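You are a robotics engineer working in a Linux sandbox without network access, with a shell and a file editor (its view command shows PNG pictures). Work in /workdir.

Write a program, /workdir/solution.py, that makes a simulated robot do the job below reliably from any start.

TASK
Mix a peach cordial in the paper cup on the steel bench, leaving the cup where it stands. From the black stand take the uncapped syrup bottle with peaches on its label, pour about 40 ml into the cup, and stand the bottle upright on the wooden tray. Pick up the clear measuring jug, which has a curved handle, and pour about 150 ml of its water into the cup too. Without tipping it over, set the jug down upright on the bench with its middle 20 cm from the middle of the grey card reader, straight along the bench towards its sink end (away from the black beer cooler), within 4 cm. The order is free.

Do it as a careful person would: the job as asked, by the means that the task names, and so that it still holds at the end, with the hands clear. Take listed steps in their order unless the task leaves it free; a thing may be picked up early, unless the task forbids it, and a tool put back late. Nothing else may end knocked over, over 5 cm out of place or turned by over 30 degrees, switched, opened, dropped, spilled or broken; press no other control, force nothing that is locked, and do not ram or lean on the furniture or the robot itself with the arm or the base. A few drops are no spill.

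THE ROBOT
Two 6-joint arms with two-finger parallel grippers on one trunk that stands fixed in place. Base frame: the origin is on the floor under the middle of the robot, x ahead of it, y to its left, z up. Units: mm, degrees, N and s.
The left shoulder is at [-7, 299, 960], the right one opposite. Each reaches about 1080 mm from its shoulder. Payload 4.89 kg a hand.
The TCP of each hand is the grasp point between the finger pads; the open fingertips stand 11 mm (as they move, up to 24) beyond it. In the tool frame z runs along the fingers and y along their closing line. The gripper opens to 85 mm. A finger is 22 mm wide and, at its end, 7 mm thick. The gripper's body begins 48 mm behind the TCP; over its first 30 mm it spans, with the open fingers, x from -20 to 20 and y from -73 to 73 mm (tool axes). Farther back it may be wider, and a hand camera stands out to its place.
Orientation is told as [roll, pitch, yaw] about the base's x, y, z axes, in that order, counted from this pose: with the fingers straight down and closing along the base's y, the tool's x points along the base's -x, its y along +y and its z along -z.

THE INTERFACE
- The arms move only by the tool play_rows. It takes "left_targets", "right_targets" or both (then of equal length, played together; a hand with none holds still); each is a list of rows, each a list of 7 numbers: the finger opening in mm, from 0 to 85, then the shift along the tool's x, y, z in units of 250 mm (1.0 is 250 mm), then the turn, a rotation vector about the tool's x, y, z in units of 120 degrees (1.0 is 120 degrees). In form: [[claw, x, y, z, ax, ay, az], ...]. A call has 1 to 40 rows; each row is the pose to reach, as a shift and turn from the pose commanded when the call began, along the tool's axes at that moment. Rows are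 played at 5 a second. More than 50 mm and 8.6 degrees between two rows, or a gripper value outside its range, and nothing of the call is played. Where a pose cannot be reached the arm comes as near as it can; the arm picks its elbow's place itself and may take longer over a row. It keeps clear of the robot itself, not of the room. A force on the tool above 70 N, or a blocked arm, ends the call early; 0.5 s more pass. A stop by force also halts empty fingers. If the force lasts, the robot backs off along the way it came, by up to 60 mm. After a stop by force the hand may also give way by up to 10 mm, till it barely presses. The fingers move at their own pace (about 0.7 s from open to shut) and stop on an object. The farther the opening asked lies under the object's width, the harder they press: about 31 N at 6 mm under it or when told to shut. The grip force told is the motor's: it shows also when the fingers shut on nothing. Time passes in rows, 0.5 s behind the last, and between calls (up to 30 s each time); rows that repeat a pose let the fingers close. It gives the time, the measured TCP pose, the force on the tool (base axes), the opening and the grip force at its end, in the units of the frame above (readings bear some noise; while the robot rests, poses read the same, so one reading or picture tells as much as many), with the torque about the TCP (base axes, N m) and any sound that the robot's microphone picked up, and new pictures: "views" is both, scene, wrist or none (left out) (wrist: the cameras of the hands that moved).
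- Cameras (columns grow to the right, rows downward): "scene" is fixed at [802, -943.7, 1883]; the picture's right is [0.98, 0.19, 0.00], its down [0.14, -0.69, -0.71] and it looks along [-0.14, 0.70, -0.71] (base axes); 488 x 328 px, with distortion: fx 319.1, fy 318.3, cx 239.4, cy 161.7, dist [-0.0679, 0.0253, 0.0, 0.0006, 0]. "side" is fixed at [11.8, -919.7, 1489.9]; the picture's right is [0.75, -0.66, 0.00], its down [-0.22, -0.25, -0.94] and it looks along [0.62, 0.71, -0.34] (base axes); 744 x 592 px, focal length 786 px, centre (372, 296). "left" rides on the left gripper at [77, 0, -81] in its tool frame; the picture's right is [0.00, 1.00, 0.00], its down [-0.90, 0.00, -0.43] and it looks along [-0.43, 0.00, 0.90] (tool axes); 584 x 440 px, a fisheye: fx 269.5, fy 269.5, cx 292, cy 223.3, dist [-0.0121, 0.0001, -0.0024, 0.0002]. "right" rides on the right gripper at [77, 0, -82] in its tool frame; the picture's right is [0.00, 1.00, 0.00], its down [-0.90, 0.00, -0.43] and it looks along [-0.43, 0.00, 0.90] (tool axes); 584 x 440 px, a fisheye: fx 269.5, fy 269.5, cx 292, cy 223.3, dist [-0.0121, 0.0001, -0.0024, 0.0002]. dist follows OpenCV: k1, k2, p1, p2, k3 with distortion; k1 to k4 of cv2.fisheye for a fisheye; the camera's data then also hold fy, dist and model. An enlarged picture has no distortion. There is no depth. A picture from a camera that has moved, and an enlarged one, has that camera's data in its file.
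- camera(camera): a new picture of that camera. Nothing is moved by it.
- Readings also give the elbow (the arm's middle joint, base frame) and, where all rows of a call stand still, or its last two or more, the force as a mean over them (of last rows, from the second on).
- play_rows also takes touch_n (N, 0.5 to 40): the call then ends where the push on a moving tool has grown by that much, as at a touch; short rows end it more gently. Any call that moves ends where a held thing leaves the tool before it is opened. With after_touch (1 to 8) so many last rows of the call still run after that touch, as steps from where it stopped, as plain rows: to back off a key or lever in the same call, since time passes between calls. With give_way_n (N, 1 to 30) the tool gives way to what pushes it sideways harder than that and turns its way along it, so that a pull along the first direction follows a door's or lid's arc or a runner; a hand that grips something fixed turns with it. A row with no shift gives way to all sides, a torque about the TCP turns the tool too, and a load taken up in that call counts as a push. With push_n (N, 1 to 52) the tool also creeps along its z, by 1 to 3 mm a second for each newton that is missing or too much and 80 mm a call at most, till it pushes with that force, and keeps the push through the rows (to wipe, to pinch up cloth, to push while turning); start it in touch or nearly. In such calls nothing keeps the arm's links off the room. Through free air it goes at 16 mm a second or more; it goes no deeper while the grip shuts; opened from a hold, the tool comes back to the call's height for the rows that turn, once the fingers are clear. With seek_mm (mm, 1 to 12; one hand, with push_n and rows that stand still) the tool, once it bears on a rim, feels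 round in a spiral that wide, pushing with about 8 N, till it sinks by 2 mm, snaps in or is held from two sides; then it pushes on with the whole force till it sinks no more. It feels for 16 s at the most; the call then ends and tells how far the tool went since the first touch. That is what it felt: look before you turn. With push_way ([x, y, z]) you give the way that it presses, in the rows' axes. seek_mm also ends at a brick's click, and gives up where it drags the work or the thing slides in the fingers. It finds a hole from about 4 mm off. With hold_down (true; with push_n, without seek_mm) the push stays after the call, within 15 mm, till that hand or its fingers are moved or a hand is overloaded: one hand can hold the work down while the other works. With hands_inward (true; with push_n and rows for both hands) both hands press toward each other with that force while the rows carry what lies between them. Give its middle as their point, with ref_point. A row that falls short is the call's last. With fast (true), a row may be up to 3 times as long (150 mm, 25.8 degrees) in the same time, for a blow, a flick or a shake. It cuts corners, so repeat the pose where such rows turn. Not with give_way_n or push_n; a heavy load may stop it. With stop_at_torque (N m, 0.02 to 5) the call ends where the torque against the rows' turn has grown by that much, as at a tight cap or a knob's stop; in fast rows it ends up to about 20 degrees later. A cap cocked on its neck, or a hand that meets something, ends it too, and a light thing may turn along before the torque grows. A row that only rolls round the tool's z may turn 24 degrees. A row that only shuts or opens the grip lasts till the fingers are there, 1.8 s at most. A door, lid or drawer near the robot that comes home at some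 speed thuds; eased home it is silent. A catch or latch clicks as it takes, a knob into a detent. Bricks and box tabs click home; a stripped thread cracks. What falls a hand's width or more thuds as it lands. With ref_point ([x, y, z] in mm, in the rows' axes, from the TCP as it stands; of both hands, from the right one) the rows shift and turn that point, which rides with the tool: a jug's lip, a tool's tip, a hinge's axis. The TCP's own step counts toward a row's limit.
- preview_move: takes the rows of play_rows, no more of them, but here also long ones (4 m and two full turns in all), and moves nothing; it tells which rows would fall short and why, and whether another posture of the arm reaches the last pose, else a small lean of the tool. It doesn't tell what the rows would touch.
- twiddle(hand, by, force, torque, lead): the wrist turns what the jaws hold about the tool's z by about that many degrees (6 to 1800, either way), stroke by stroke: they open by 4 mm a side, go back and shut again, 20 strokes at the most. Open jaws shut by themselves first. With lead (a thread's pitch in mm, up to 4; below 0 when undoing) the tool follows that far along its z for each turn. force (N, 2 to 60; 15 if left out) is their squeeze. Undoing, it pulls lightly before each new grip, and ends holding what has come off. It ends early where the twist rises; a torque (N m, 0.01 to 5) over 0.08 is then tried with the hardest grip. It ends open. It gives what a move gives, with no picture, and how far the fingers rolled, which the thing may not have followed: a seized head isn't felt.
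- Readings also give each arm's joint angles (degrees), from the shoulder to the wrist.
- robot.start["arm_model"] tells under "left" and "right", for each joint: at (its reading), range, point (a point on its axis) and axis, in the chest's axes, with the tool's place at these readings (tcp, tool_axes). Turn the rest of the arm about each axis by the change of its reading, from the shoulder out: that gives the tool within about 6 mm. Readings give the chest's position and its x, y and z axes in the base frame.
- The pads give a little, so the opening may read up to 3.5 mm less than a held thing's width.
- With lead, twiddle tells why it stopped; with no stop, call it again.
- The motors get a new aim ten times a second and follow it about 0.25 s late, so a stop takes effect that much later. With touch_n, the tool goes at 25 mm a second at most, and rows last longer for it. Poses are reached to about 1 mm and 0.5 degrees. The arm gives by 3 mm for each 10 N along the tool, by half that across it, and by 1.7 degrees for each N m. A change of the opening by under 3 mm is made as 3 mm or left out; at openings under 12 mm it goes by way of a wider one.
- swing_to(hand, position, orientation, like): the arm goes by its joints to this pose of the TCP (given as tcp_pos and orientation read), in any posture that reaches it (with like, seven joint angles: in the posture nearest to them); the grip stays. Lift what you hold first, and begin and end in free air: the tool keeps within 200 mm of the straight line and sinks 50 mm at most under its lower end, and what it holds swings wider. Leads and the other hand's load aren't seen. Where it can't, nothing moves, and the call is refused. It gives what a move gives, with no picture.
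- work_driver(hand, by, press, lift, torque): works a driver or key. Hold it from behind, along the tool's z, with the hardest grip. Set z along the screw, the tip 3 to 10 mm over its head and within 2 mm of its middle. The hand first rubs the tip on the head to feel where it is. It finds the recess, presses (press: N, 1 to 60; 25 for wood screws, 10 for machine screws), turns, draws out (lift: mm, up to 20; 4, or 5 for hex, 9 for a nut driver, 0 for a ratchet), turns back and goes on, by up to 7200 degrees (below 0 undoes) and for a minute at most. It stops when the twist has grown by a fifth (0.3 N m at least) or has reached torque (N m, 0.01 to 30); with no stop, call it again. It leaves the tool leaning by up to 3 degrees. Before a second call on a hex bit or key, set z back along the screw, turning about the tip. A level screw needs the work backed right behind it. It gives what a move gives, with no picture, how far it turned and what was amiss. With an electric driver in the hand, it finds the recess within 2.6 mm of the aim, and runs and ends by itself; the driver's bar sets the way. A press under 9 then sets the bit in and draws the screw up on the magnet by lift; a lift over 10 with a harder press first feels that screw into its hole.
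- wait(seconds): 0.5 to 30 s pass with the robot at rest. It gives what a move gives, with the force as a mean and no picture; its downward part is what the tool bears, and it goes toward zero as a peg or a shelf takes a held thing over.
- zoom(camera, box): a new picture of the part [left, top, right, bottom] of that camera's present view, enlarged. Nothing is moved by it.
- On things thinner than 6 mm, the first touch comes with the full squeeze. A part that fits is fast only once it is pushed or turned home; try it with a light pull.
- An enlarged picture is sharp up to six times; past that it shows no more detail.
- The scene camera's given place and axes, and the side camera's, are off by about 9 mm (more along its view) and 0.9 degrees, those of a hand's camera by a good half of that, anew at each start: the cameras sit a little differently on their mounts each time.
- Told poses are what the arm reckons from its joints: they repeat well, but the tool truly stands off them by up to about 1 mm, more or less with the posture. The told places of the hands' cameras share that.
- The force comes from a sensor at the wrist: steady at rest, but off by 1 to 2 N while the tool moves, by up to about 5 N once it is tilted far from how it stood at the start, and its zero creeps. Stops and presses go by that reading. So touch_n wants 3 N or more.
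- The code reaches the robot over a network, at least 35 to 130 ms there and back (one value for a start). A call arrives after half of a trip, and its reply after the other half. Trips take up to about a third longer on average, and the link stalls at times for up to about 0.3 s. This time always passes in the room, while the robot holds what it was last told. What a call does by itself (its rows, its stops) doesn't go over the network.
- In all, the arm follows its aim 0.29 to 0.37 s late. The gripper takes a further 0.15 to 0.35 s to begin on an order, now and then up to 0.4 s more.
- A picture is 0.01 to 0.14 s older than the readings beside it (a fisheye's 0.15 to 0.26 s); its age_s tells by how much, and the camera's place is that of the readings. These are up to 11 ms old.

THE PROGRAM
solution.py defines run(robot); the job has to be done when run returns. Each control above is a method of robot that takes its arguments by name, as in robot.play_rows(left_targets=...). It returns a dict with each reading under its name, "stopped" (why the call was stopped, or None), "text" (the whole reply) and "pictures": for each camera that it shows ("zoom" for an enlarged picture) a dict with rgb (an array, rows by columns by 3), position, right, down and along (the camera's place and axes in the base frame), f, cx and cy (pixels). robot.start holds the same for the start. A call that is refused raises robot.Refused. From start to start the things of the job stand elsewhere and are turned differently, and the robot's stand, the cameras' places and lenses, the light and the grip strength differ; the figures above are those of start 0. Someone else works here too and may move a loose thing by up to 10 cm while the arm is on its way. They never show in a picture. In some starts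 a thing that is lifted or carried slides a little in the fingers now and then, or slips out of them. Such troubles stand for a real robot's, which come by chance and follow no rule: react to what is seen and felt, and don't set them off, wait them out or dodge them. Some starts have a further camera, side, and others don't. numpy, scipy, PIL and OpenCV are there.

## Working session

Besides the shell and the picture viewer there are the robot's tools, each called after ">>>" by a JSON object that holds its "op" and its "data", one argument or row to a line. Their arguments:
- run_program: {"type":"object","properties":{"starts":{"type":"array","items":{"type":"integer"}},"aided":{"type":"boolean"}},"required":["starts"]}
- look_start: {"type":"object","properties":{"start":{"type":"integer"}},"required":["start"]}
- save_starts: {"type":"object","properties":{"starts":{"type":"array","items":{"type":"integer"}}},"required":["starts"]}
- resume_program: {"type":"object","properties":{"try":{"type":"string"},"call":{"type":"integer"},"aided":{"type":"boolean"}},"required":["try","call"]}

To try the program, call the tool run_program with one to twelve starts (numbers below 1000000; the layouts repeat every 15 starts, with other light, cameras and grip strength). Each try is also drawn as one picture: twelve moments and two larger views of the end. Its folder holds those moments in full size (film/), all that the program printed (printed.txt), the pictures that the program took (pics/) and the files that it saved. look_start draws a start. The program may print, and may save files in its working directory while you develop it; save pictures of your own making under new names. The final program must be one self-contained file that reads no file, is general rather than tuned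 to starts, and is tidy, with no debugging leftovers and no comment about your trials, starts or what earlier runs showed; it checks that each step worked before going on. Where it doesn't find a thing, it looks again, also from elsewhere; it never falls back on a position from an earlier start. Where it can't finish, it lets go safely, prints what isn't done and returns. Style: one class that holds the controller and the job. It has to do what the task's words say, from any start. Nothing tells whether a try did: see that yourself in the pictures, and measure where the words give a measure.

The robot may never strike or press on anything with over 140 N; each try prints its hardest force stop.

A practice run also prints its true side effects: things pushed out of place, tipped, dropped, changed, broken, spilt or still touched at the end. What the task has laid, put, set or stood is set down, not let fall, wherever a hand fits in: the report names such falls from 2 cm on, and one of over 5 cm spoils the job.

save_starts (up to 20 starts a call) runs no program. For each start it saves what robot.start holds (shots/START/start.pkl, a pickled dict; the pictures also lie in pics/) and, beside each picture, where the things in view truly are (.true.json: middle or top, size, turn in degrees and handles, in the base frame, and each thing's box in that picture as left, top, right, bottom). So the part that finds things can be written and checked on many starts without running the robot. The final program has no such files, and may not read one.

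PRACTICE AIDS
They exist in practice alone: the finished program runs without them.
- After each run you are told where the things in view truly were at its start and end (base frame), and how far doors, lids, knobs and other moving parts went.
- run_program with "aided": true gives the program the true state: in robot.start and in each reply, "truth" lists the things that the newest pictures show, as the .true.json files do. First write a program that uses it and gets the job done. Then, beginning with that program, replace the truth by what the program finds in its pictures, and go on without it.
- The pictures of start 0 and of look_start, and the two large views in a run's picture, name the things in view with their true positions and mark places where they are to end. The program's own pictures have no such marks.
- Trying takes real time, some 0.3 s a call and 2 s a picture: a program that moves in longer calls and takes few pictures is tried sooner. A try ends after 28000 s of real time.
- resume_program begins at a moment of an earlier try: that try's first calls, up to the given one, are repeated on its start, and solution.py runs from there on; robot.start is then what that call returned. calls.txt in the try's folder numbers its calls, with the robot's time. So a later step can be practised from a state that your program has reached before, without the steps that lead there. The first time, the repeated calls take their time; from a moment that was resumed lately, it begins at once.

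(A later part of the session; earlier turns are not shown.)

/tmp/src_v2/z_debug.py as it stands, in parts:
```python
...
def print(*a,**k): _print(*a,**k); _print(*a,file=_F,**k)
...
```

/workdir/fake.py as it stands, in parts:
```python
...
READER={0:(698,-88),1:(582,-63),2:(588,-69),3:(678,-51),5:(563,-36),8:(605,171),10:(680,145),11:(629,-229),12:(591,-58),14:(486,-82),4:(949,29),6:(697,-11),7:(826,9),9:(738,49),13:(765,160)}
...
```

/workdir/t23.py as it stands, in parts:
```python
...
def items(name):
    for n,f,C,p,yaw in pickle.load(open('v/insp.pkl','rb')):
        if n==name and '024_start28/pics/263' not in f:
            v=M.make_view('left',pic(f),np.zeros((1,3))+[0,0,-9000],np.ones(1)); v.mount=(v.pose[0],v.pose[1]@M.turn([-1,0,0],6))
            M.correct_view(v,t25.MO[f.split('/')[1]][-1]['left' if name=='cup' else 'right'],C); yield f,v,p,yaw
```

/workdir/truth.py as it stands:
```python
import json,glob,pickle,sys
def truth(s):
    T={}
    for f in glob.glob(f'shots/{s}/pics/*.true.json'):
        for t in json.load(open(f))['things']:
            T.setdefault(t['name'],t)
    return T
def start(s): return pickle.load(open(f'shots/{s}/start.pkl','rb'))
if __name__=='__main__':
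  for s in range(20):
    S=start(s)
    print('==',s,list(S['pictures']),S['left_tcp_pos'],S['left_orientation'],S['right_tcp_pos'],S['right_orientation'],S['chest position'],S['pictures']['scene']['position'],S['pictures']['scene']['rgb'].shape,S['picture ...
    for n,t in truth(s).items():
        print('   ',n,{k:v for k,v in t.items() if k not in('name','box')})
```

>>> {"op": "run_program", "data": {
  "starts": [138,139,140,141,142,143,144,145,146,147,148,149],
  "aided": false
}}

```text
start 138: the program ran to its end; ended at 613 s after 359 calls; force stops 0; side effects: none; picture: runs/036_start138/film.png
truly, at the start (base frame, mm): peach syrup bottle middle [766.0, 431.0, 1058.0], turned -48.0 degrees; paper cup middle [552.0, 240.0, 956.0], turned -124.0 degrees; serving tray top [987.0, -404.0, 909.0], turned 94.0 degrees; measuring jug middle [568.0, -339.0, 972.0], turned 87.0 degrees; steel work bench top [770.0, -460.0, 900.0], turned -90.0 degrees; chilled water tap handle middle [553.0, 598.0, 1339.0], turned to 0.0 degrees (shut 0.0, open 48.0); beer tap handle middle [553.0, 683.0, 1345.0], turned to 0.0 degrees (shut 0.0, open 48.0); faceted tumbler middle [546.0, 601.0, 1021.0], turned -80.0 degrees; ham sandwich sign middle [306.0, 938.0, 1289.0], turned -30.0 degrees; wooden sign holder middle [304.0, 932.0, 1228.0], turned -30.0 degrees; paper towel middle [569.0, 638.0, 971.0], its own corners [[496.0, 775.0, 973.0], [496.0, 519.0, 947.0], [642.0, 512.0, 950.0], [642.0, 775.0, 974.0]], 96% lying open; card reader enter key middle [604.0, -68.0, 925.0], slid to -0.0 (shut 0.0, open 2.0); card reader nine key middle [621.0, -68.0, 928.0], slid to -0.0 (shut 0.0, open 2.0); card reader zero key middle [604.0, -51.0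, 925.0], slid to -0.0 (shut 0.0, open 2.0); card reader six key middle [637.0, -68.0, 931.0], slid to -0.0 (shut 0.0, open 2.0); card reader eight key middle [621.0, -51.0, 928.0], slid to -0.0 (shut 0.0, open 2.0)
truly, at the end (base frame, mm): peach syrup bottle middle [983.0, -404.0, 1067.0], turned -142.0 degrees; paper cup middle [552.0, 240.0, 956.0], turned -124.0 degrees; serving tray top [987.0, -404.0, 909.0], turned 94.0 degrees; measuring jug middle [678.0, -245.0, 972.0], turned 111.0 degrees; steel work bench top [770.0, -460.0, 900.0], turned -90.0 degrees; chilled water tap handle middle [553.0, 598.0, 1339.0], turned to 0.0 degrees (shut 0.0, open 48.0)
truly, parts that move: chilled water tap handle turns from 0 (shut) to 48 (open) degrees: 0 at the start, 0 to 0 on the way, 0 at the end; beer tap handle turns from 0 (shut) to 48 (open) degrees: 0 at the start, 0 to 0 on the way, 0 at the end; card reader enter key slides from 0 (shut) to 2 (open) mm: -0 at the start, -0 to -0 on the way, -0 at the end; card reader nine key slides from 0 (shut) to 2 (open) mm: -0 at the start, -0 to -0 on the way, -0 at the end; card reader zero key slides from 0 (shut) to 2 (open) mm: -0 at the start, -0 to -0 on the way, -0 at the end; card reader six key slides from 0 (shut) to 2 (open) mm: -0 at the start, -0 to -0 on the way, -0 at the end; card reader eight key slides from 0 (shut) to 2 (open) mm: -0 at the start, -0 to -0 on the way, -0 at the end; card reader cancel key slides from 0 (shut) to 2 (open) mm: -0 at the start, -0 to -0 on the way, -0 at the end
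Done: 38 ml of syrup and 148 ml of water.

start 139: the program ran to its end; ended at 655 s after 396 calls; force stops 0; side effects: none; picture: runs/036_start139/film.png
truly, at the start (base frame, mm): peach syrup bottle middle [766.0, 381.0, 1058.0], turned -48.0 degrees; paper cup middle [701.0, 148.0, 956.0], turned -7.0 degrees; serving tray top [960.0, -475.0, 909.0], turned -90.0 degrees; measuring jug middle [617.0, -320.0, 972.0], turned 94.0 degrees; steel work bench top [770.0, -510.0, 900.0], turned -90.0 degrees; tall beer glass middle [688.0, 401.0, 979.0], turned 75.0 degrees
truly, at the end (base frame, mm): peach syrup bottle middle [962.0, -478.0, 1067.0], turned -128.0 degrees; paper cup middle [701.0, 148.0, 956.0], turned -7.0 degrees; serving tray top [960.0, -475.0, 909.0], turned -90.0 degrees; measuring jug middle [951.0, -167.0, 972.0], turned 70.0 degrees; steel work bench top [770.0, -510.0, 900.0], turned -90.0 degrees; chilled water tap handle middle [553.0, 548.0, 1339.0], turned to 0.0 degrees (shut 0.0, open 48.0)
truly, parts that move: chilled water tap handle turns from 0 (shut) to 48 (open) degrees: 0 at the start, 0 to 0 on the way, 0 at the end; water flow lever turns from 0 (shut) to 90 (open) degrees: 80 at the start, 80 to 80 on the way, 80 at the end; card reader cancel key slides from 0 (shut) to 2 (open) mm: -0 at the start, -0 to -0 on the way, -0 at the end; card reader seven key slides from 0 (shut) to 2 (open) mm: -0 at the start, -0 to -0 on the way, -0 at the end; card reader four key slides from 0 (shut) to 2 (open) mm: -0 at the start, -0 to -0 on the way, -0 at the end; card reader five key slides from 0 (shut) to 2 (open) mm: -0 at the start, -0 to -0 on the way, -0 at the end; card reader one key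 slides from 0 (shut) to 2 (open) mm: -0 at the start, -0 to -0 on the way, -0 at the end; card reader two key slides from 0 (shut) to 2 (open) mm: -0 at the start, -0 to -0 on the way, -0 at the end
Done: 39 ml of syrup and 144 ml of water.

start 140: the program ran to its end; ended at 574 s after 342 calls; force stops 0; side effects: none; picture: runs/036_start140/film.png
truly, at the start (base frame, mm): peach syrup bottle middle [766.0, 381.0, 1058.0], turned -48.0 degrees; paper cup middle [586.0, 190.0, 956.0], turned -82.0 degrees; serving tray top [966.0, -410.0, 909.0], turned -90.0 degrees; measuring jug middle [499.0, -366.0, 972.0], turned -84.0 degrees; steel work bench top [770.0, -510.0, 900.0], turned -90.0 degrees; card reader cancel key middle [489.0, -19.0, 925.0], slid to -0.0 (shut 0.0, open 2.0); card reader seven key middle [506.0, -19.0, 928.0], slid to -0.0 (shut 0.0, open 2.0); card reader four key middle [522.0, -19.0, 931.0], slid to -0.0 (shut 0.0, open 2.0); card reader zero key middle [489.0, -36.0, 925.0], slid to -0.0 (shut 0.0, open 2.0); card reader eight key middle [506.0, -36.0, 928.0], slid to -0.0 (shut 0.0, open 2.0); card reader one key middle [538.0, -19.0, 934.0], slid to -0.0 (shut 0.0, open 2.0); card reader three key middle [538.0, -52.0, 934.0], slid to -0.0 (shut 0.0, open 2.0); card reader six key middle [522.0, -52.0, 931.0], slid to -0.0 (shut 0.0, open 2.0); card reader five key middle [522.0, -36.0, 931.0], slid to -0.0 (shut 0.0, open 2.0); card reader nine key middle [506.0, -52.0, 928.0], slid to -0.0 (shut 0.0, open 2.0); card reader enter key middle [489.0, -52.0, 925.0], slid to -0.0 (shut 0.0, open 2.0)
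truly, at the end (base frame, mm): peach syrup bottle middle [969.0, -413.0, 1067.0], turned -109.0 degrees; paper cup middle [586.0, 190.0, 956.0], turned -82.0 degrees; serving tray top [966.0, -410.0, 909.0], turned -90.0 degrees; measuring jug middle [555.0, -233.0, 972.0], turned 169.0 degrees; steel work bench top [770.0, -510.0, 900.0], turned -90.0 degrees; chilled water tap handle middle [553.0, 548.0, 1339.0], turned to 0.0 degrees (shut 0.0, open 48.0); water flow lever middle [585.0, 513.0, 1274.0], turned to 80.0 degrees (shut 0.0, open 90.0)
truly, parts that move: card reader cancel key slides from 0 (shut) to 2 (open) mm: -0 at the start, -0 to -0 on the way, -0 at the end; card reader seven key slides from 0 (shut) to 2 (open) mm: -0 at the start, -0 to -0 on the way, -0 at the end; card reader four key slides from 0 (shut) to 2 (open) mm: -0 at the start, -0 to -0 on the way, -0 at the end; card reader zero key slides from 0 (shut) to 2 (open) mm: -0 at the start, -0 to -0 on the way, -0 at the end; card reader eight key slides from 0 (shut) to 2 (open) mm: -0 at the start, -0 to -0 on the way, -0 at the end; card reader one key slides from 0 (shut) to 2 (open) mm: -0 at the start, -0 to -0 on the way, -0 at the end; card reader three key slides from 0 (shut) to 2 (open) mm: -0 at the start, -0 to -0 on the way, -0 at the end; card reader six key slides from 0 (shut) to 2 (open) mm: -0 at the start, -0 to -0 on the way, -0 at the end
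Done: 40 ml of syrup and 148 ml of water.

start 141: the program ran to its end; ended at 595 s after 381 calls; force stops 0; side effects: none; picture: runs/036_start141/film.png
truly, at the start (base frame, mm): peach syrup bottle middle [766.0, 331.0, 1058.0], turned -48.0 degrees; paper cup middle [538.0, 152.0, 956.0], turned 81.0 degrees; serving tray top [917.0, -541.0, 909.0], turned -170.0 degrees; measuring jug middle [554.0, -199.0, 972.0], turned -120.0 degrees; steel work bench top [770.0, -560.0, 900.0], turned -90.0 degrees; beer tap handle middle [553.0, 583.0, 1345.0], turned to 0.0 degrees (shut 0.0, open 48.0); chilled water tap handle middle [553.0, 498.0, 1339.0], turned to 0.0 degrees (shut 0.0, open 48.0); beer flow lever middle [585.0, 548.0, 1274.0], turned to 80.0 degrees (shut 0.0, open 90.0); water flow lever middle [585.0, 463.0, 1274.0], turned to 80.0 degrees (shut 0.0, open 90.0); ham sandwich sign middle [306.0, 838.0, 1289.0], turned -30.0 degrees; wooden sign holder middle [304.0, 832.0, 1228.0], turned -30.0 degrees; faceted tumbler middle [546.0, 501.0, 1021.0], turned -80.0 degrees; wooden sign holder middle [157.0, 843.0, 1228.0], turned -20.0 degrees; paper towel middle [569.0, 538.0, 971.0], its own corners [[496.0, 675.0, 973.0], [496.0, 419.0, 947.0], [642.0, 412.0, 950.0], [642.0, 675.0, 974.0]], 96% lying open; shallow steel pan middle [385.0, 985.0, 1233.0], turned -92.0 degrees
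truly, at the end (base frame, mm): peach syrup bottle middle [925.0, -549.0, 1067.0], turned -87.0 degrees; paper cup middle [538.0, 152.0, 956.0], turned 81.0 degrees; serving tray top [917.0, -541.0, 909.0], turned -170.0 degrees; measuring jug middle [689.0, -210.0, 972.0], turned 180.0 degrees; steel work bench top [770.0, -560.0, 900.0], turned -90.0 degrees; chilled water tap handle middle [553.0, 498.0, 1339.0], turned to 0.0 degrees (shut 0.0, open 48.0); water flow lever middle [585.0, 463.0, 1274.0], turned to 80.0 degrees (shut 0.0, open 90.0); beer flow lever middle [585.0, 548.0, 1274.0], turned to 80.0 degrees (shut 0.0, open 90.0); beer tap handle middle [553.0, 583.0, 1345.0], turned to 0.0 degrees (shut 0.0, open 48.0)
truly, parts that move: beer tap handle turns from 0 (shut) to 48 (open) degrees: 0 at the start, 0 to 0 on the way, 0 at the end; chilled water tap handle turns from 0 (shut) to 48 (open) degrees: 0 at the start, 0 to 0 on the way, 0 at the end; beer flow lever turns from 0 (shut) to 90 (open) degrees: 80 at the start, 80 to 80 on the way, 80 at the end; water flow lever turns from 0 (shut) to 90 (open) degrees: 80 at the start, 80 to 80 on the way, 80 at the end; card reader cancel key slides from 0 (shut) to 2 (open) mm: -0 at the start, -0 to -0 on the way, -0 at the end; card reader zero key slides from 0 (shut) to 2 (open) mm: -0 at the start, -0 to -0 on the way, -0 at the end; card reader seven key slides from 0 (shut) to 2 (open) mm: -0 at the start, -0 to -0 on the way, -0 at the end; card reader enter key slides from 0 (shut) to 2 (open) mm: -0 at the start, -0 to -0 on the way, -0 at the end
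add syrup: the bottle has slipped in the right hand
Done: 41 ml of syrup and 150 ml of water.

start 142: the program ran to its end; ended at 578 s after 354 calls; force stops 0; side effects: none; picture: runs/036_start142/film.png
truly, at the start (base frame, mm): peach syrup bottle middle [766.0, 331.0, 1058.0], turned -48.0 degrees; paper cup middle [531.0, 121.0, 956.0], turned -44.0 degrees; serving tray top [960.0, -525.0, 909.0], turned -90.0 degrees; measuring jug middle [590.0, -496.0, 972.0], turned -174.0 degrees; steel work bench top [770.0, -560.0, 900.0], turned -90.0 degrees
truly, at the end (base frame, mm): peach syrup bottle middle [966.0, -527.0, 1067.0], turned -137.0 degrees; paper cup middle [531.0, 121.0, 956.0], turned -44.0 degrees; serving tray top [960.0, -525.0, 909.0], turned -90.0 degrees; measuring jug middle [819.0, -190.0, 972.0], turned 180.0 degrees; steel work bench top [770.0, -560.0, 900.0], turned -90.0 degrees; chilled water tap handle middle [553.0, 498.0, 1339.0], turned to 0.0 degrees (shut 0.0, open 48.0); beer tap handle middle [553.0, 583.0, 1345.0], turned to 0.0 degrees (shut 0.0, open 48.0)
truly, parts that move: chilled water tap handle turns from 0 (shut) to 48 (open) degrees: 0 at the start, 0 to 0 on the way, 0 at the end; beer tap handle turns from 0 (shut) to 48 (open) degrees: 0 at the start, 0 to 0 on the way, 0 at the end; water flow lever turns from 0 (shut) to 90 (open) degrees: 80 at the start, 80 to 80 on the way, 80 at the end; card reader cancel key slides from 0 (shut) to 2 (open) mm: -0 at the start, -0 to -0 on the way, -0 at the end; card reader zero key slides from 0 (shut) to 2 (open) mm: -0 at the start, -0 to -0 on the way, -0 at the end; card reader seven key slides from 0 (shut) to 2 (open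) mm: -0 at the start, -0 to -0 on the way, -0 at the end; card reader enter key slides from 0 (shut) to 2 (open) mm: -0 at the start, -0 to -0 on the way, -0 at the end; card reader six key slides from 0 (shut) to 2 (open) mm: -0 at the start, -0 to -0 on the way, -0 at the end
Done: 41 ml of syrup and 145 ml of water.

start 143: the program ran to its end; ended at 605 s after 365 calls; force stops 0; side effects: none; picture: runs/036_start143/film.png
truly, at the start (base frame, mm): peach syrup bottle middle [716.0, 381.0, 1058.0], turned -48.0 degrees; paper cup middle [433.0, -50.0, 956.0], turned -25.0 degrees; serving tray top [925.0, -469.0, 909.0], turned 87.0 degrees; measuring jug middle [603.0, -463.0, 972.0], turned 95.0 degrees; steel work bench top [720.0, -510.0, 900.0], turned -90.0 degrees; card reader enter key middle [531.0, 154.0, 925.0], slid to -0.0 (shut 0.0, open 2.0); card reader zero key middle [531.0, 171.0, 925.0], slid to -0.0 (shut 0.0, open 2.0); card reader nine key middle [548.0, 154.0, 928.0], slid to -0.0 (shut 0.0, open 2.0); card reader cancel key middle [531.0, 187.0, 925.0], slid to -0.0 (shut 0.0, open 2.0); card reader eight key middle [548.0, 171.0, 928.0], slid to -0.0 (shut 0.0, open 2.0); card reader seven key middle [548.0, 187.0, 928.0], slid to -0.0 (shut 0.0, open 2.0); card reader six key middle [564.0, 154.0, 931.0], slid to -0.0 (shut 0.0, open 2.0); card reader five key middle [564.0, 171.0, 931.0], slid to -0.0 (shut 0.0, open 2.0); card reader four key middle [564.0, 187.0, 931.0], slid to -0.0 (shut 0.0, open 2.0); card reader three key middle [580.0, 154.0, 934.0], slid to -0.0 (shut 0.0, open 2.0); card reader two key middle [580.0, 171.0, 934.0], slid to -0.0 (shut 0.0, open 2.0)
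truly, at the end (base frame, mm): peach syrup bottle middle [926.0, -472.0, 1067.0], turned -111.0 degrees; paper cup middle [433.0, -50.0, 956.0], turned -25.0 degrees; serving tray top [925.0, -469.0, 909.0], turned 87.0 degrees; measuring jug middle [607.0, -23.0, 972.0], turned 80.0 degrees; steel work bench top [720.0, -510.0, 900.0], turned -90.0 degrees; water flow lever middle [536.0, 513.0, 1274.0], turned to 80.0 degrees (shut 0.0, open 90.0); chilled water tap handle middle [503.0, 548.0, 1339.0], turned to 0.0 degrees (shut 0.0, open 48.0); beer tap handle middle [503.0, 633.0, 1345.0], turned to 0.0 degrees (shut 0.0, open 48.0)
truly, parts that move: card reader enter key slides from 0 (shut) to 2 (open) mm: -0 at the start, -0 to -0 on the way, -0 at the end; card reader zero key slides from 0 (shut) to 2 (open) mm: -0 at the start, -0 to -0 on the way, -0 at the end; card reader nine key slides from 0 (shut) to 2 (open) mm: -0 at the start, -0 to -0 on the way, -0 at the end; card reader cancel key slides from 0 (shut) to 2 (open) mm: -0 at the start, -0 to -0 on the way, -0 at the end; card reader eight key slides from 0 (shut) to 2 (open) mm: -0 at the start, -0 to -0 on the way, -0 at the end; card reader seven key slides from 0 (shut) to 2 (open) mm: -0 at the start, -0 to -0 on the way, -0 at the end; card reader six key slides from 0 (shut) to 2 (open) mm: -0 at the start, -0 to -0 on the way, -0 at the end; card reader five key slides from 0 (shut) to 2 (open) mm: -0 at the start, -0 to -0 on the way, -0 at the end
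Done: 36 ml of syrup and 146 ml of water.

start 144: the program ran to its end; ended at 649 s after 392 calls; force stops 0; side effects: none; picture: runs/036_start144/film.png
truly, at the start (base frame, mm): peach syrup bottle middle [766.0, 381.0, 1058.0], turned -48.0 degrees; paper cup middle [568.0, 183.0, 956.0], turned 113.0 degrees; serving tray top [934.0, -456.0, 909.0], turned -11.0 degrees; measuring jug middle [624.0, -334.0, 972.0], turned -82.0 degrees; steel work bench top [770.0, -510.0, 900.0], turned -90.0 degrees; chilled water tap handle middle [553.0, 548.0, 1339.0], turned to 0.0 degrees (shut 0.0, open 48.0); beer tap handle middle [553.0, 633.0, 1345.0], turned to 0.0 degrees (shut 0.0, open 48.0); beer flow lever middle [585.0, 598.0, 1274.0], turned to 80.0 degrees (shut 0.0, open 90.0); water flow lever middle [585.0, 513.0, 1274.0], turned to 80.0 degrees (shut 0.0, open 90.0); ham sandwich sign middle [306.0, 888.0, 1289.0], turned -30.0 degrees; wooden sign holder middle [304.0, 882.0, 1228.0], turned -30.0 degrees; faceted tumbler middle [546.0, 551.0, 1021.0], turned -80.0 degrees; paper towel middle [569.0, 588.0, 971.0], its own corners [[496.0, 725.0, 973.0], [496.0, 469.0, 947.0], [642.0, 462.0, 950.0], [642.0, 725.0, 974.0]], 96% lying open; pan bagna sign middle [159.0, 897.0, 1271.0], turned -20.0 degrees; wooden sign holder middle [157.0, 893.0, 1228.0], turned -20.0 degrees; glass vase middle [725.0, 527.0, 1559.0], turned -90.0 degrees
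truly, at the end (base frame, mm): peach syrup bottle middle [941.0, -459.0, 1067.0], turned -113.0 degrees; paper cup middle [568.0, 183.0, 956.0], turned 113.0 degrees; serving tray top [934.0, -456.0, 909.0], turned -11.0 degrees; measuring jug middle [738.0, -158.0, 972.0], turned -63.0 degrees; steel work bench top [770.0, -510.0, 900.0], turned -90.0 degrees; chilled water tap handle middle [553.0, 548.0, 1339.0], turned to 0.0 degrees (shut 0.0, open 48.0); water flow lever middle [585.0, 513.0, 1274.0], turned to 80.0 degrees (shut 0.0, open 90.0)
truly, parts that move: chilled water tap handle turns from 0 (shut) to 48 (open) degrees: 0 at the start, 0 to 0 on the way, 0 at the end; beer tap handle turns from 0 (shut) to 48 (open) degrees: 0 at the start, 0 to 0 on the way, 0 at the end; beer flow lever turns from 0 (shut) to 90 (open) degrees: 80 at the start, 80 to 80 on the way, 80 at the end; water flow lever turns from 0 (shut) to 90 (open) degrees: 80 at the start, 80 to 80 on the way, 80 at the end; card reader enter key slides from 0 (shut) to 2 (open) mm: -0 at the start, -0 to -0 on the way, -0 at the end; card reader nine key slides from 0 (shut) to 2 (open) mm: -0 at the start, -0 to -0 on the way, -0 at the end; card reader cancel key slides from 0 (shut) to 2 (open) mm: -0 at the start, -0 to -0 on the way, -0 at the end; card reader zero key slides from 0 (shut) to 2 (open) mm: -0 at the start, -0 to -0 on the way, -0 at the end
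Done: 42 ml of syrup and 152 ml of water.

start 145: the program ran to its end; ended at 580 s after 349 calls; force stops 0; side effects: none; picture: runs/036_start145/film.png
truly, at the start (base frame, mm): peach syrup bottle middle [616.0, 431.0, 1058.0], turned -48.0 degrees; paper cup middle [373.0, 69.0, 956.0], turned -82.0 degrees; serving tray top [813.0, -360.0, 909.0], turned -91.0 degrees; measuring jug middle [539.0, -344.0, 972.0], turned 98.0 degrees; steel work bench top [620.0, -460.0, 900.0], turned -90.0 degrees; syrup bottle cap middle [701.0, 432.0, 1206.0], turned -28.0 degrees; card reader cancel key middle [606.0, 161.0, 925.0], slid to -0.0 (shut 0.0, open 2.0); card reader seven key middle [623.0, 161.0, 928.0], slid to -0.0 (shut 0.0, open 2.0); card reader zero key middle [606.0, 145.0, 925.0], slid to -0.0 (shut 0.0, open 2.0); tall beer glass middle [538.0, 451.0, 979.0], turned 75.0 degrees; card reader four key middle [639.0, 161.0, 931.0], slid to -0.0 (shut 0.0, open 2.0); card reader eight key middle [623.0, 145.0, 928.0], slid to -0.0 (shut 0.0, open 2.0); card reader enter key middle [606.0, 128.0, 925.0], slid to -0.0 (shut 0.0, open 2.0); card reader five key middle [639.0, 145.0, 931.0], slid to -0.0 (shut 0.0, open 2.0); card reader one key middle [655.0, 161.0, 934.0], slid to -0.0 (shut 0.0, open 2.0); card reader nine key middle [623.0, 128.0, 928.0], slid to -0.0 (shut 0.0, open 2.0)
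truly, at the end (base frame, mm): peach syrup bottle middle [841.0, -361.0, 1067.0], turned -115.0 degrees; paper cup middle [373.0, 69.0, 956.0], turned -82.0 degrees; serving tray top [813.0, -360.0, 909.0], turned -91.0 degrees; measuring jug middle [675.0, -49.0, 972.0], turned 131.0 degrees; steel work bench top [620.0, -460.0, 900.0], turned -90.0 degrees; water flow lever middle [435.0, 563.0, 1274.0], turned to 80.0 degrees (shut 0.0, open 90.0); chilled water tap handle middle [403.0, 598.0, 1339.0], turned to 0.0 degrees (shut 0.0, open 48.0); beer tap handle middle [403.0, 683.0, 1345.0], turned to 0.0 degrees (shut 0.0, open 48.0)
truly, parts that move: card reader cancel key slides from 0 (shut) to 2 (open) mm: -0 at the start, -0 to -0 on the way, -0 at the end; card reader seven key slides from 0 (shut) to 2 (open) mm: -0 at the start, -0 to -0 on the way, -0 at the end; card reader zero key slides from 0 (shut) to 2 (open) mm: -0 at the start, -0 to -0 on the way, -0 at the end; card reader four key slides from 0 (shut) to 2 (open) mm: -0 at the start, -0 to -0 on the way, -0 at the end; card reader eight key slides from 0 (shut) to 2 (open) mm: -0 at the start, -0 to -0 on the way, -0 at the end; card reader enter key slides from 0 (shut) to 2 (open) mm: -0 at the start, -0 to -0 on the way, -0 at the end; card reader five key slides from 0 (shut) to 2 (open) mm: -0 at the start, -0 to -0 on the way, -0 at the end; card reader one key slides from 0 (shut) to 2 (open) mm: -0 at the start, -0 to -0 on the way, -0 at the end
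Done: 43 ml of syrup and 148 ml of water.

start 146: the program ran to its end; ended at 596 s after 376 calls; force stops 0; side effects: none; picture: runs/036_start146/film.png
truly, at the start (base frame, mm): peach syrup bottle middle [766.0, 381.0, 1058.0], turned -48.0 degrees; paper cup middle [616.0, 80.0, 956.0], turned 104.0 degrees; serving tray top [960.0, -475.0, 909.0], turned -90.0 degrees; measuring jug middle [565.0, -470.0, 972.0], turned 5.0 degrees; steel work bench top [770.0, -510.0, 900.0], turned -90.0 degrees; card reader enter key middle [555.0, -246.0, 925.0], slid to -0.0 (shut 0.0, open 2.0); card reader nine key middle [572.0, -246.0, 928.0], slid to -0.0 (shut 0.0, open 2.0); card reader zero key middle [555.0, -229.0, 925.0], slid to -0.0 (shut 0.0, open 2.0); card reader six key middle [588.0, -246.0, 931.0], slid to -0.0 (shut 0.0, open 2.0); card reader eight key middle [572.0, -229.0, 928.0], slid to -0.0 (shut 0.0, open 2.0); card reader three key middle [604.0, -246.0, 934.0], slid to -0.0 (shut 0.0, open 2.0); card reader five key middle [588.0, -229.0, 931.0], slid to -0.0 (shut 0.0, open 2.0); card reader cancel key middle [555.0, -213.0, 925.0], slid to -0.0 (shut 0.0, open 2.0); card reader seven key middle [572.0, -213.0, 928.0], slid to -0.0 (shut 0.0, open 2.0); card reader two key middle [604.0, -229.0, 934.0], slid to -0.0 (shut 0.0, open 2.0); card reader four key middle [588.0, -213.0, 931.0], slid to -0.0 (shut 0.0, open 2.0)
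truly, at the end (base frame, mm): peach syrup bottle middle [959.0, -482.0, 1067.0], turned -99.0 degrees; paper cup middle [616.0, 80.0, 956.0], turned 104.0 degrees; serving tray top [960.0, -475.0, 909.0], turned -90.0 degrees; measuring jug middle [632.0, -434.0, 972.0], turned -60.0 degrees; steel work bench top [770.0, -510.0, 900.0], turned -90.0 degrees; chilled water tap handle middle [553.0, 548.0, 1339.0], turned to 0.0 degrees (shut 0.0, open 48.0); water flow lever middle [585.0, 513.0, 1274.0], turned to 80.0 degrees (shut 0.0, open 90.0)
truly, parts that move: card reader enter key slides from 0 (shut) to 2 (open) mm: -0 at the start, -0 to -0 on the way, -0 at the end; card reader nine key slides from 0 (shut) to 2 (open) mm: -0 at the start, -0 to -0 on the way, -0 at the end; card reader zero key slides from 0 (shut) to 2 (open) mm: -0 at the start, -0 to -0 on the way, -0 at the end; card reader six key slides from 0 (shut) to 2 (open) mm: -0 at the start, -0 to -0 on the way, -0 at the end; card reader eight key slides from 0 (shut) to 2 (open) mm: -0 at the start, -0 to -0 on the way, -0 at the end; card reader three key slides from 0 (shut) to 2 (open) mm: -0 at the start, -0 to -0 on the way, -0 at the end; card reader five key slides from 0 (shut) to 2 (open) mm: -0 at the start, -0 to -0 on the way, -0 at the end; card reader cancel key slides from 0 (shut) to 2 (open) mm: -0 at the start, -0 to -0 on the way, -0 at the end
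Done: 40 ml of syrup and 146 ml of water.

start 147: the program ran to its end; ended at 563 s after 357 calls; force stops 0; side effects: none; picture: runs/036_start147/film.png
truly, at the start (base frame, mm): peach syrup bottle middle [766.0, 331.0, 1058.0], turned -48.0 degrees; paper cup middle [724.0, 96.0, 956.0], turned -51.0 degrees; serving tray top [884.0, -513.0, 909.0], turned 90.0 degrees; measuring jug middle [515.0, -382.0, 972.0], turned 7.0 degrees; steel work bench top [770.0, -560.0, 900.0], turned -90.0 degrees; beer tap handle middle [553.0, 583.0, 1345.0], turned to 0.0 degrees (shut 0.0, open 48.0); chilled water tap handle middle [553.0, 498.0, 1339.0], turned to 0.0 degrees (shut 0.0, open 48.0); water flow lever middle [586.0, 463.0, 1274.0], turned to 80.0 degrees (shut 0.0, open 90.0); faceted tumbler middle [546.0, 501.0, 1021.0], turned -80.0 degrees; paper towel middle [569.0, 538.0, 971.0], its own corners [[496.0, 675.0, 973.0], [496.0, 419.0, 947.0], [642.0, 412.0, 950.0], [642.0, 675.0, 974.0]], 96% lying open; ham sandwich sign middle [306.0, 838.0, 1289.0], turned -30.0 degrees; card reader six key middle [550.0, -75.0, 931.0], slid to -0.0 (shut 0.0, open 2.0); card reader three key middle [566.0, -75.0, 934.0], slid to -0.0 (shut 0.0, open 2.0); card reader nine key middle [534.0, -75.0, 928.0], slid to -0.0 (shut 0.0, open 2.0); card reader enter key middle [517.0, -75.0, 925.0], slid to -0.0 (shut 0.0, open 2.0); card reader five key middle [550.0, -58.0, 931.0], slid to -0.0 (shut 0.0, open 2.0)
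truly, at the end (base frame, mm): peach syrup bottle middle [885.0, -515.0, 1067.0], turned -129.0 degrees; paper cup middle [724.0, 96.0, 956.0], turned -51.0 degrees; serving tray top [884.0, -513.0, 909.0], turned 90.0 degrees; measuring jug middle [593.0, -265.0, 972.0], turned -41.0 degrees; steel work bench top [770.0, -560.0, 900.0], turned -90.0 degrees; chilled water tap handle middle [553.0, 498.0, 1339.0], turned to 0.0 degrees (shut 0.0, open 48.0); water flow lever middle [586.0, 463.0, 1274.0], turned to 80.0 degrees (shut 0.0, open 90.0); beer tap handle middle [553.0, 583.0, 1345.0], turned to 0.0 degrees (shut 0.0, open 48.0)
truly, parts that move: beer tap handle turns from 0 (shut) to 48 (open) degrees: 0 at the start, 0 to 0 on the way, 0 at the end; chilled water tap handle turns from 0 (shut) to 48 (open) degrees: 0 at the start, 0 to 0 on the way, 0 at the end; water flow lever turns from 0 (shut) to 90 (open) degrees: 80 at the start, 80 to 80 on the way, 80 at the end; card reader six key slides from 0 (shut) to 2 (open) mm: -0 at the start, -0 to -0 on the way, -0 at the end; card reader three key slides from 0 (shut) to 2 (open) mm: -0 at the start, -0 to -0 on the way, -0 at the end; card reader nine key slides from 0 (shut) to 2 (open) mm: -0 at the start, -0 to -0 on the way, -0 at the end; card reader enter key slides from 0 (shut) to 2 (open) mm: -0 at the start, -0 to -0 on the way, -0 at the end; card reader five key slides from 0 (shut) to 2 (open) mm: -0 at the start, -0 to -0 on the way, -0 at the end
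Done: 40 ml of syrup and 149 ml of water.

start 148: the program ran to its end; ended at 783 s after 453 calls; force stops 0; side effects: none; picture: runs/036_start148/film.png
truly, at the start (base frame, mm): peach syrup bottle middle [766.0, 431.0, 1058.0], turned -48.0 degrees; paper cup middle [595.0, 246.0, 956.0], turned 157.0 degrees; serving tray top [926.0, -366.0, 909.0], turned 96.0 degrees; measuring jug middle [642.0, -260.0, 972.0], turned -89.0 degrees; steel work bench top [770.0, -460.0, 900.0], turned -90.0 degrees; water flow lever middle [586.0, 563.0, 1274.0], turned to 80.0 degrees (shut 0.0, open 90.0); chilled water tap handle middle [553.0, 598.0, 1339.0], turned to 0.0 degrees (shut 0.0, open 48.0); card reader cancel key middle [694.0, 177.0, 925.0], slid to -0.0 (shut 0.0, open 2.0); card reader zero key middle [694.0, 161.0, 925.0], slid to -0.0 (shut 0.0, open 2.0); card reader enter key middle [694.0, 144.0, 925.0], slid to -0.0 (shut 0.0, open 2.0); card reader seven key middle [711.0, 177.0, 928.0], slid to -0.0 (shut 0.0, open 2.0); card reader eight key middle [711.0, 161.0, 928.0], slid to -0.0 (shut 0.0, open 2.0); tall beer glass middle [688.0, 451.0, 979.0], turned 75.0 degrees; card reader nine key middle [711.0, 144.0, 928.0], slid to -0.0 (shut 0.0, open 2.0); card reader four key middle [727.0, 177.0, 931.0], slid to -0.0 (shut 0.0, open 2.0)
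truly, at the end (base frame, mm): peach syrup bottle middle [932.0, -369.0, 1067.0], turned -53.0 degrees; paper cup middle [595.0, 246.0, 956.0], turned 157.0 degrees; serving tray top [926.0, -366.0, 909.0], turned 96.0 degrees; measuring jug middle [760.0, -35.0, 972.0], turned 131.0 degrees; steel work bench top [770.0, -460.0, 900.0], turned -90.0 degrees; water flow lever middle [586.0, 563.0, 1274.0], turned to 80.0 degrees (shut 0.0, open 90.0); chilled water tap handle middle [553.0, 598.0, 1339.0], turned to 0.0 degrees (shut 0.0, open 48.0)
truly, parts that move: water flow lever turns from 0 (shut) to 90 (open) degrees: 80 at the start, 80 to 80 on the way, 80 at the end; chilled water tap handle turns from 0 (shut) to 48 (open) degrees: 0 at the start, 0 to 0 on the way, 0 at the end; card reader cancel key slides from 0 (shut) to 2 (open) mm: -0 at the start, -0 to -0 on the way, -0 at the end; card reader zero key slides from 0 (shut) to 2 (open) mm: -0 at the start, -0 to -0 on the way, -0 at the end; card reader enter key slides from 0 (shut) to 2 (open) mm: -0 at the start, -0 to -0 on the way, -0 at the end; card reader seven key slides from 0 (shut) to 2 (open) mm: -0 at the start, -0 to -0 on the way, -0 at the end; card reader eight key slides from 0 (shut) to 2 (open) mm: -0 at the start, -0 to -0 on the way, -0 at the end; card reader nine key slides from 0 (shut) to 2 (open) mm: -0 at the start, -0 to -0 on the way, -0 at the end
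add syrup: the bottle has slipped in the left hand
add syrup: the bottle has slipped in the left hand
Done: 36 ml of syrup and 149 ml of water.

start 149: the program ran to its end; ended at 580 s after 347 calls; force stops 0; side effects: none; picture: runs/036_start149/film.png
truly, at the start (base frame, mm): peach syrup bottle middle [716.0, 431.0, 1058.0], turned -48.0 degrees; paper cup middle [461.0, 98.0, 956.0], turned 91.0 degrees; serving tray top [910.0, -425.0, 909.0], turned -90.0 degrees; measuring jug middle [550.0, -214.0, 972.0], turned 172.0 degrees; steel work bench top [720.0, -460.0, 900.0], turned -90.0 degrees; card reader four key middle [445.0, -65.0, 931.0], slid to -0.0 (shut 0.0, open 2.0); card reader seven key middle [429.0, -65.0, 928.0], slid to -0.0 (shut 0.0, open 2.0); card reader one key middle [461.0, -65.0, 934.0], slid to -0.0 (shut 0.0, open 2.0); card reader cancel key middle [412.0, -65.0, 925.0], slid to -0.0 (shut 0.0, open 2.0); card reader five key middle [445.0, -82.0, 931.0], slid to -0.0 (shut 0.0, open 2.0); card reader eight key middle [429.0, -82.0, 928.0], slid to -0.0 (shut 0.0, open 2.0); card reader two key middle [461.0, -82.0, 934.0], slid to -0.0 (shut 0.0, open 2.0); card reader zero key middle [412.0, -82.0, 925.0], slid to -0.0 (shut 0.0, open 2.0); card reader enter key middle [412.0, -98.0, 925.0], slid to -0.0 (shut 0.0, open 2.0); card reader nine key middle [429.0, -98.0, 928.0], slid to -0.0 (shut 0.0, open 2.0); card reader six key middle [445.0, -98.0, 931.0], slid to -0.0 (shut 0.0, open 2.0)
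truly, at the end (base frame, mm): peach syrup bottle middle [910.0, -425.0, 1067.0], turned -164.0 degrees; paper cup middle [461.0, 98.0, 956.0], turned 91.0 degrees; serving tray top [910.0, -425.0, 909.0], turned -90.0 degrees; measuring jug middle [482.0, -280.0, 972.0], turned 180.0 degrees; steel work bench top [720.0, -460.0, 900.0], turned -90.0 degrees; water flow lever middle [535.0, 563.0, 1274.0], turned to 80.0 degrees (shut 0.0, open 90.0); chilled water tap handle middle [503.0, 598.0, 1339.0], turned to 0.0 degrees (shut 0.0, open 48.0); card reader enter key middle [412.0, -98.0, 925.0], slid to -0.0 (shut 0.0, open 2.0); card reader nine key middle [429.0, -98.0, 928.0], slid to -0.0 (shut 0.0, open 2.0)
truly, parts that move: card reader four key slides from 0 (shut) to 2 (open) mm: -0 at the start, -0 to -0 on the way, -0 at the end; card reader seven key slides from 0 (shut) to 2 (open) mm: -0 at the start, -0 to -0 on the way, -0 at the end; card reader one key slides from 0 (shut) to 2 (open) mm: -0 at the start, -0 to -0 on the way, -0 at the end; card reader cancel key slides from 0 (shut) to 2 (open) mm: -0 at the start, -0 to -0 on the way, -0 at the end; card reader five key slides from 0 (shut) to 2 (open) mm: -0 at the start, -0 to -0 on the way, -0 at the end; card reader eight key slides from 0 (shut) to 2 (open) mm: -0 at the start, -0 to -0 on the way, -0 at the end; card reader two key slides from 0 (shut) to 2 (open) mm: -0 at the start, -0 to -0 on the way, -0 at the end; card reader zero key slides from 0 (shut) to 2 (open) mm: -0 at the start, -0 to -0 on the way, -0 at the end
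Done: 38 ml of syrup and 145 ml of water.
```

```bash
cd /workdir && cmp solution.py v/solution_v2.py && echo same && python - <<'E'
import numpy as np
from fake import READER
jug={138:(678,-245),139:(951,-167),140:(555,-233),141:(689,-210),142:(819,-190),143:(607,-23),144:(738,-158),145:(675,-49),146:(632,-434),147:(593,-265),148:(760,-35),149:(482,-280)}
for s,p in jug.items():
    print(s, 'jug off goal', round(float(np.linalg.norm(np.array(p)-np.array(READER[s%15])-[0,-200]))),'mm')
E
for s in 141 148 143; do echo "== $s"; cat runs/036_start$s/printed.txt; done; ls runs/036_start148/film
```

```text
same
138 jug off goal 6 mm
139 jug off goal 4 mm
140 jug off goal 9 mm
141 jug off goal 8 mm
142 jug off goal 7 mm
143 jug off goal 6 mm
144 jug off goal 7 mm
145 jug off goal 8 mm
146 jug off goal 6 mm
147 jug off goal 7 mm
148 jug off goal 7 mm
149 jug off goal 4 mm
== 141
add syrup: the bottle has slipped in the right hand
Done: 41 ml of syrup and 150 ml of water.
== 148
add syrup: the bottle has slipped in the left hand
add syrup: the bottle has slipped in the left hand
Done: 36 ml of syrup and 149 ml of water.
== 143
Done: 36 ml of syrup and 146 ml of water.
00_0s.png
01_28s.png
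02_68s.png
03_108s.png
04_140s.png
05_173s.png
06_224s.png
07_288s.png
08_364s.png
09_512s.png
10_637s.png
11_783s.png
```

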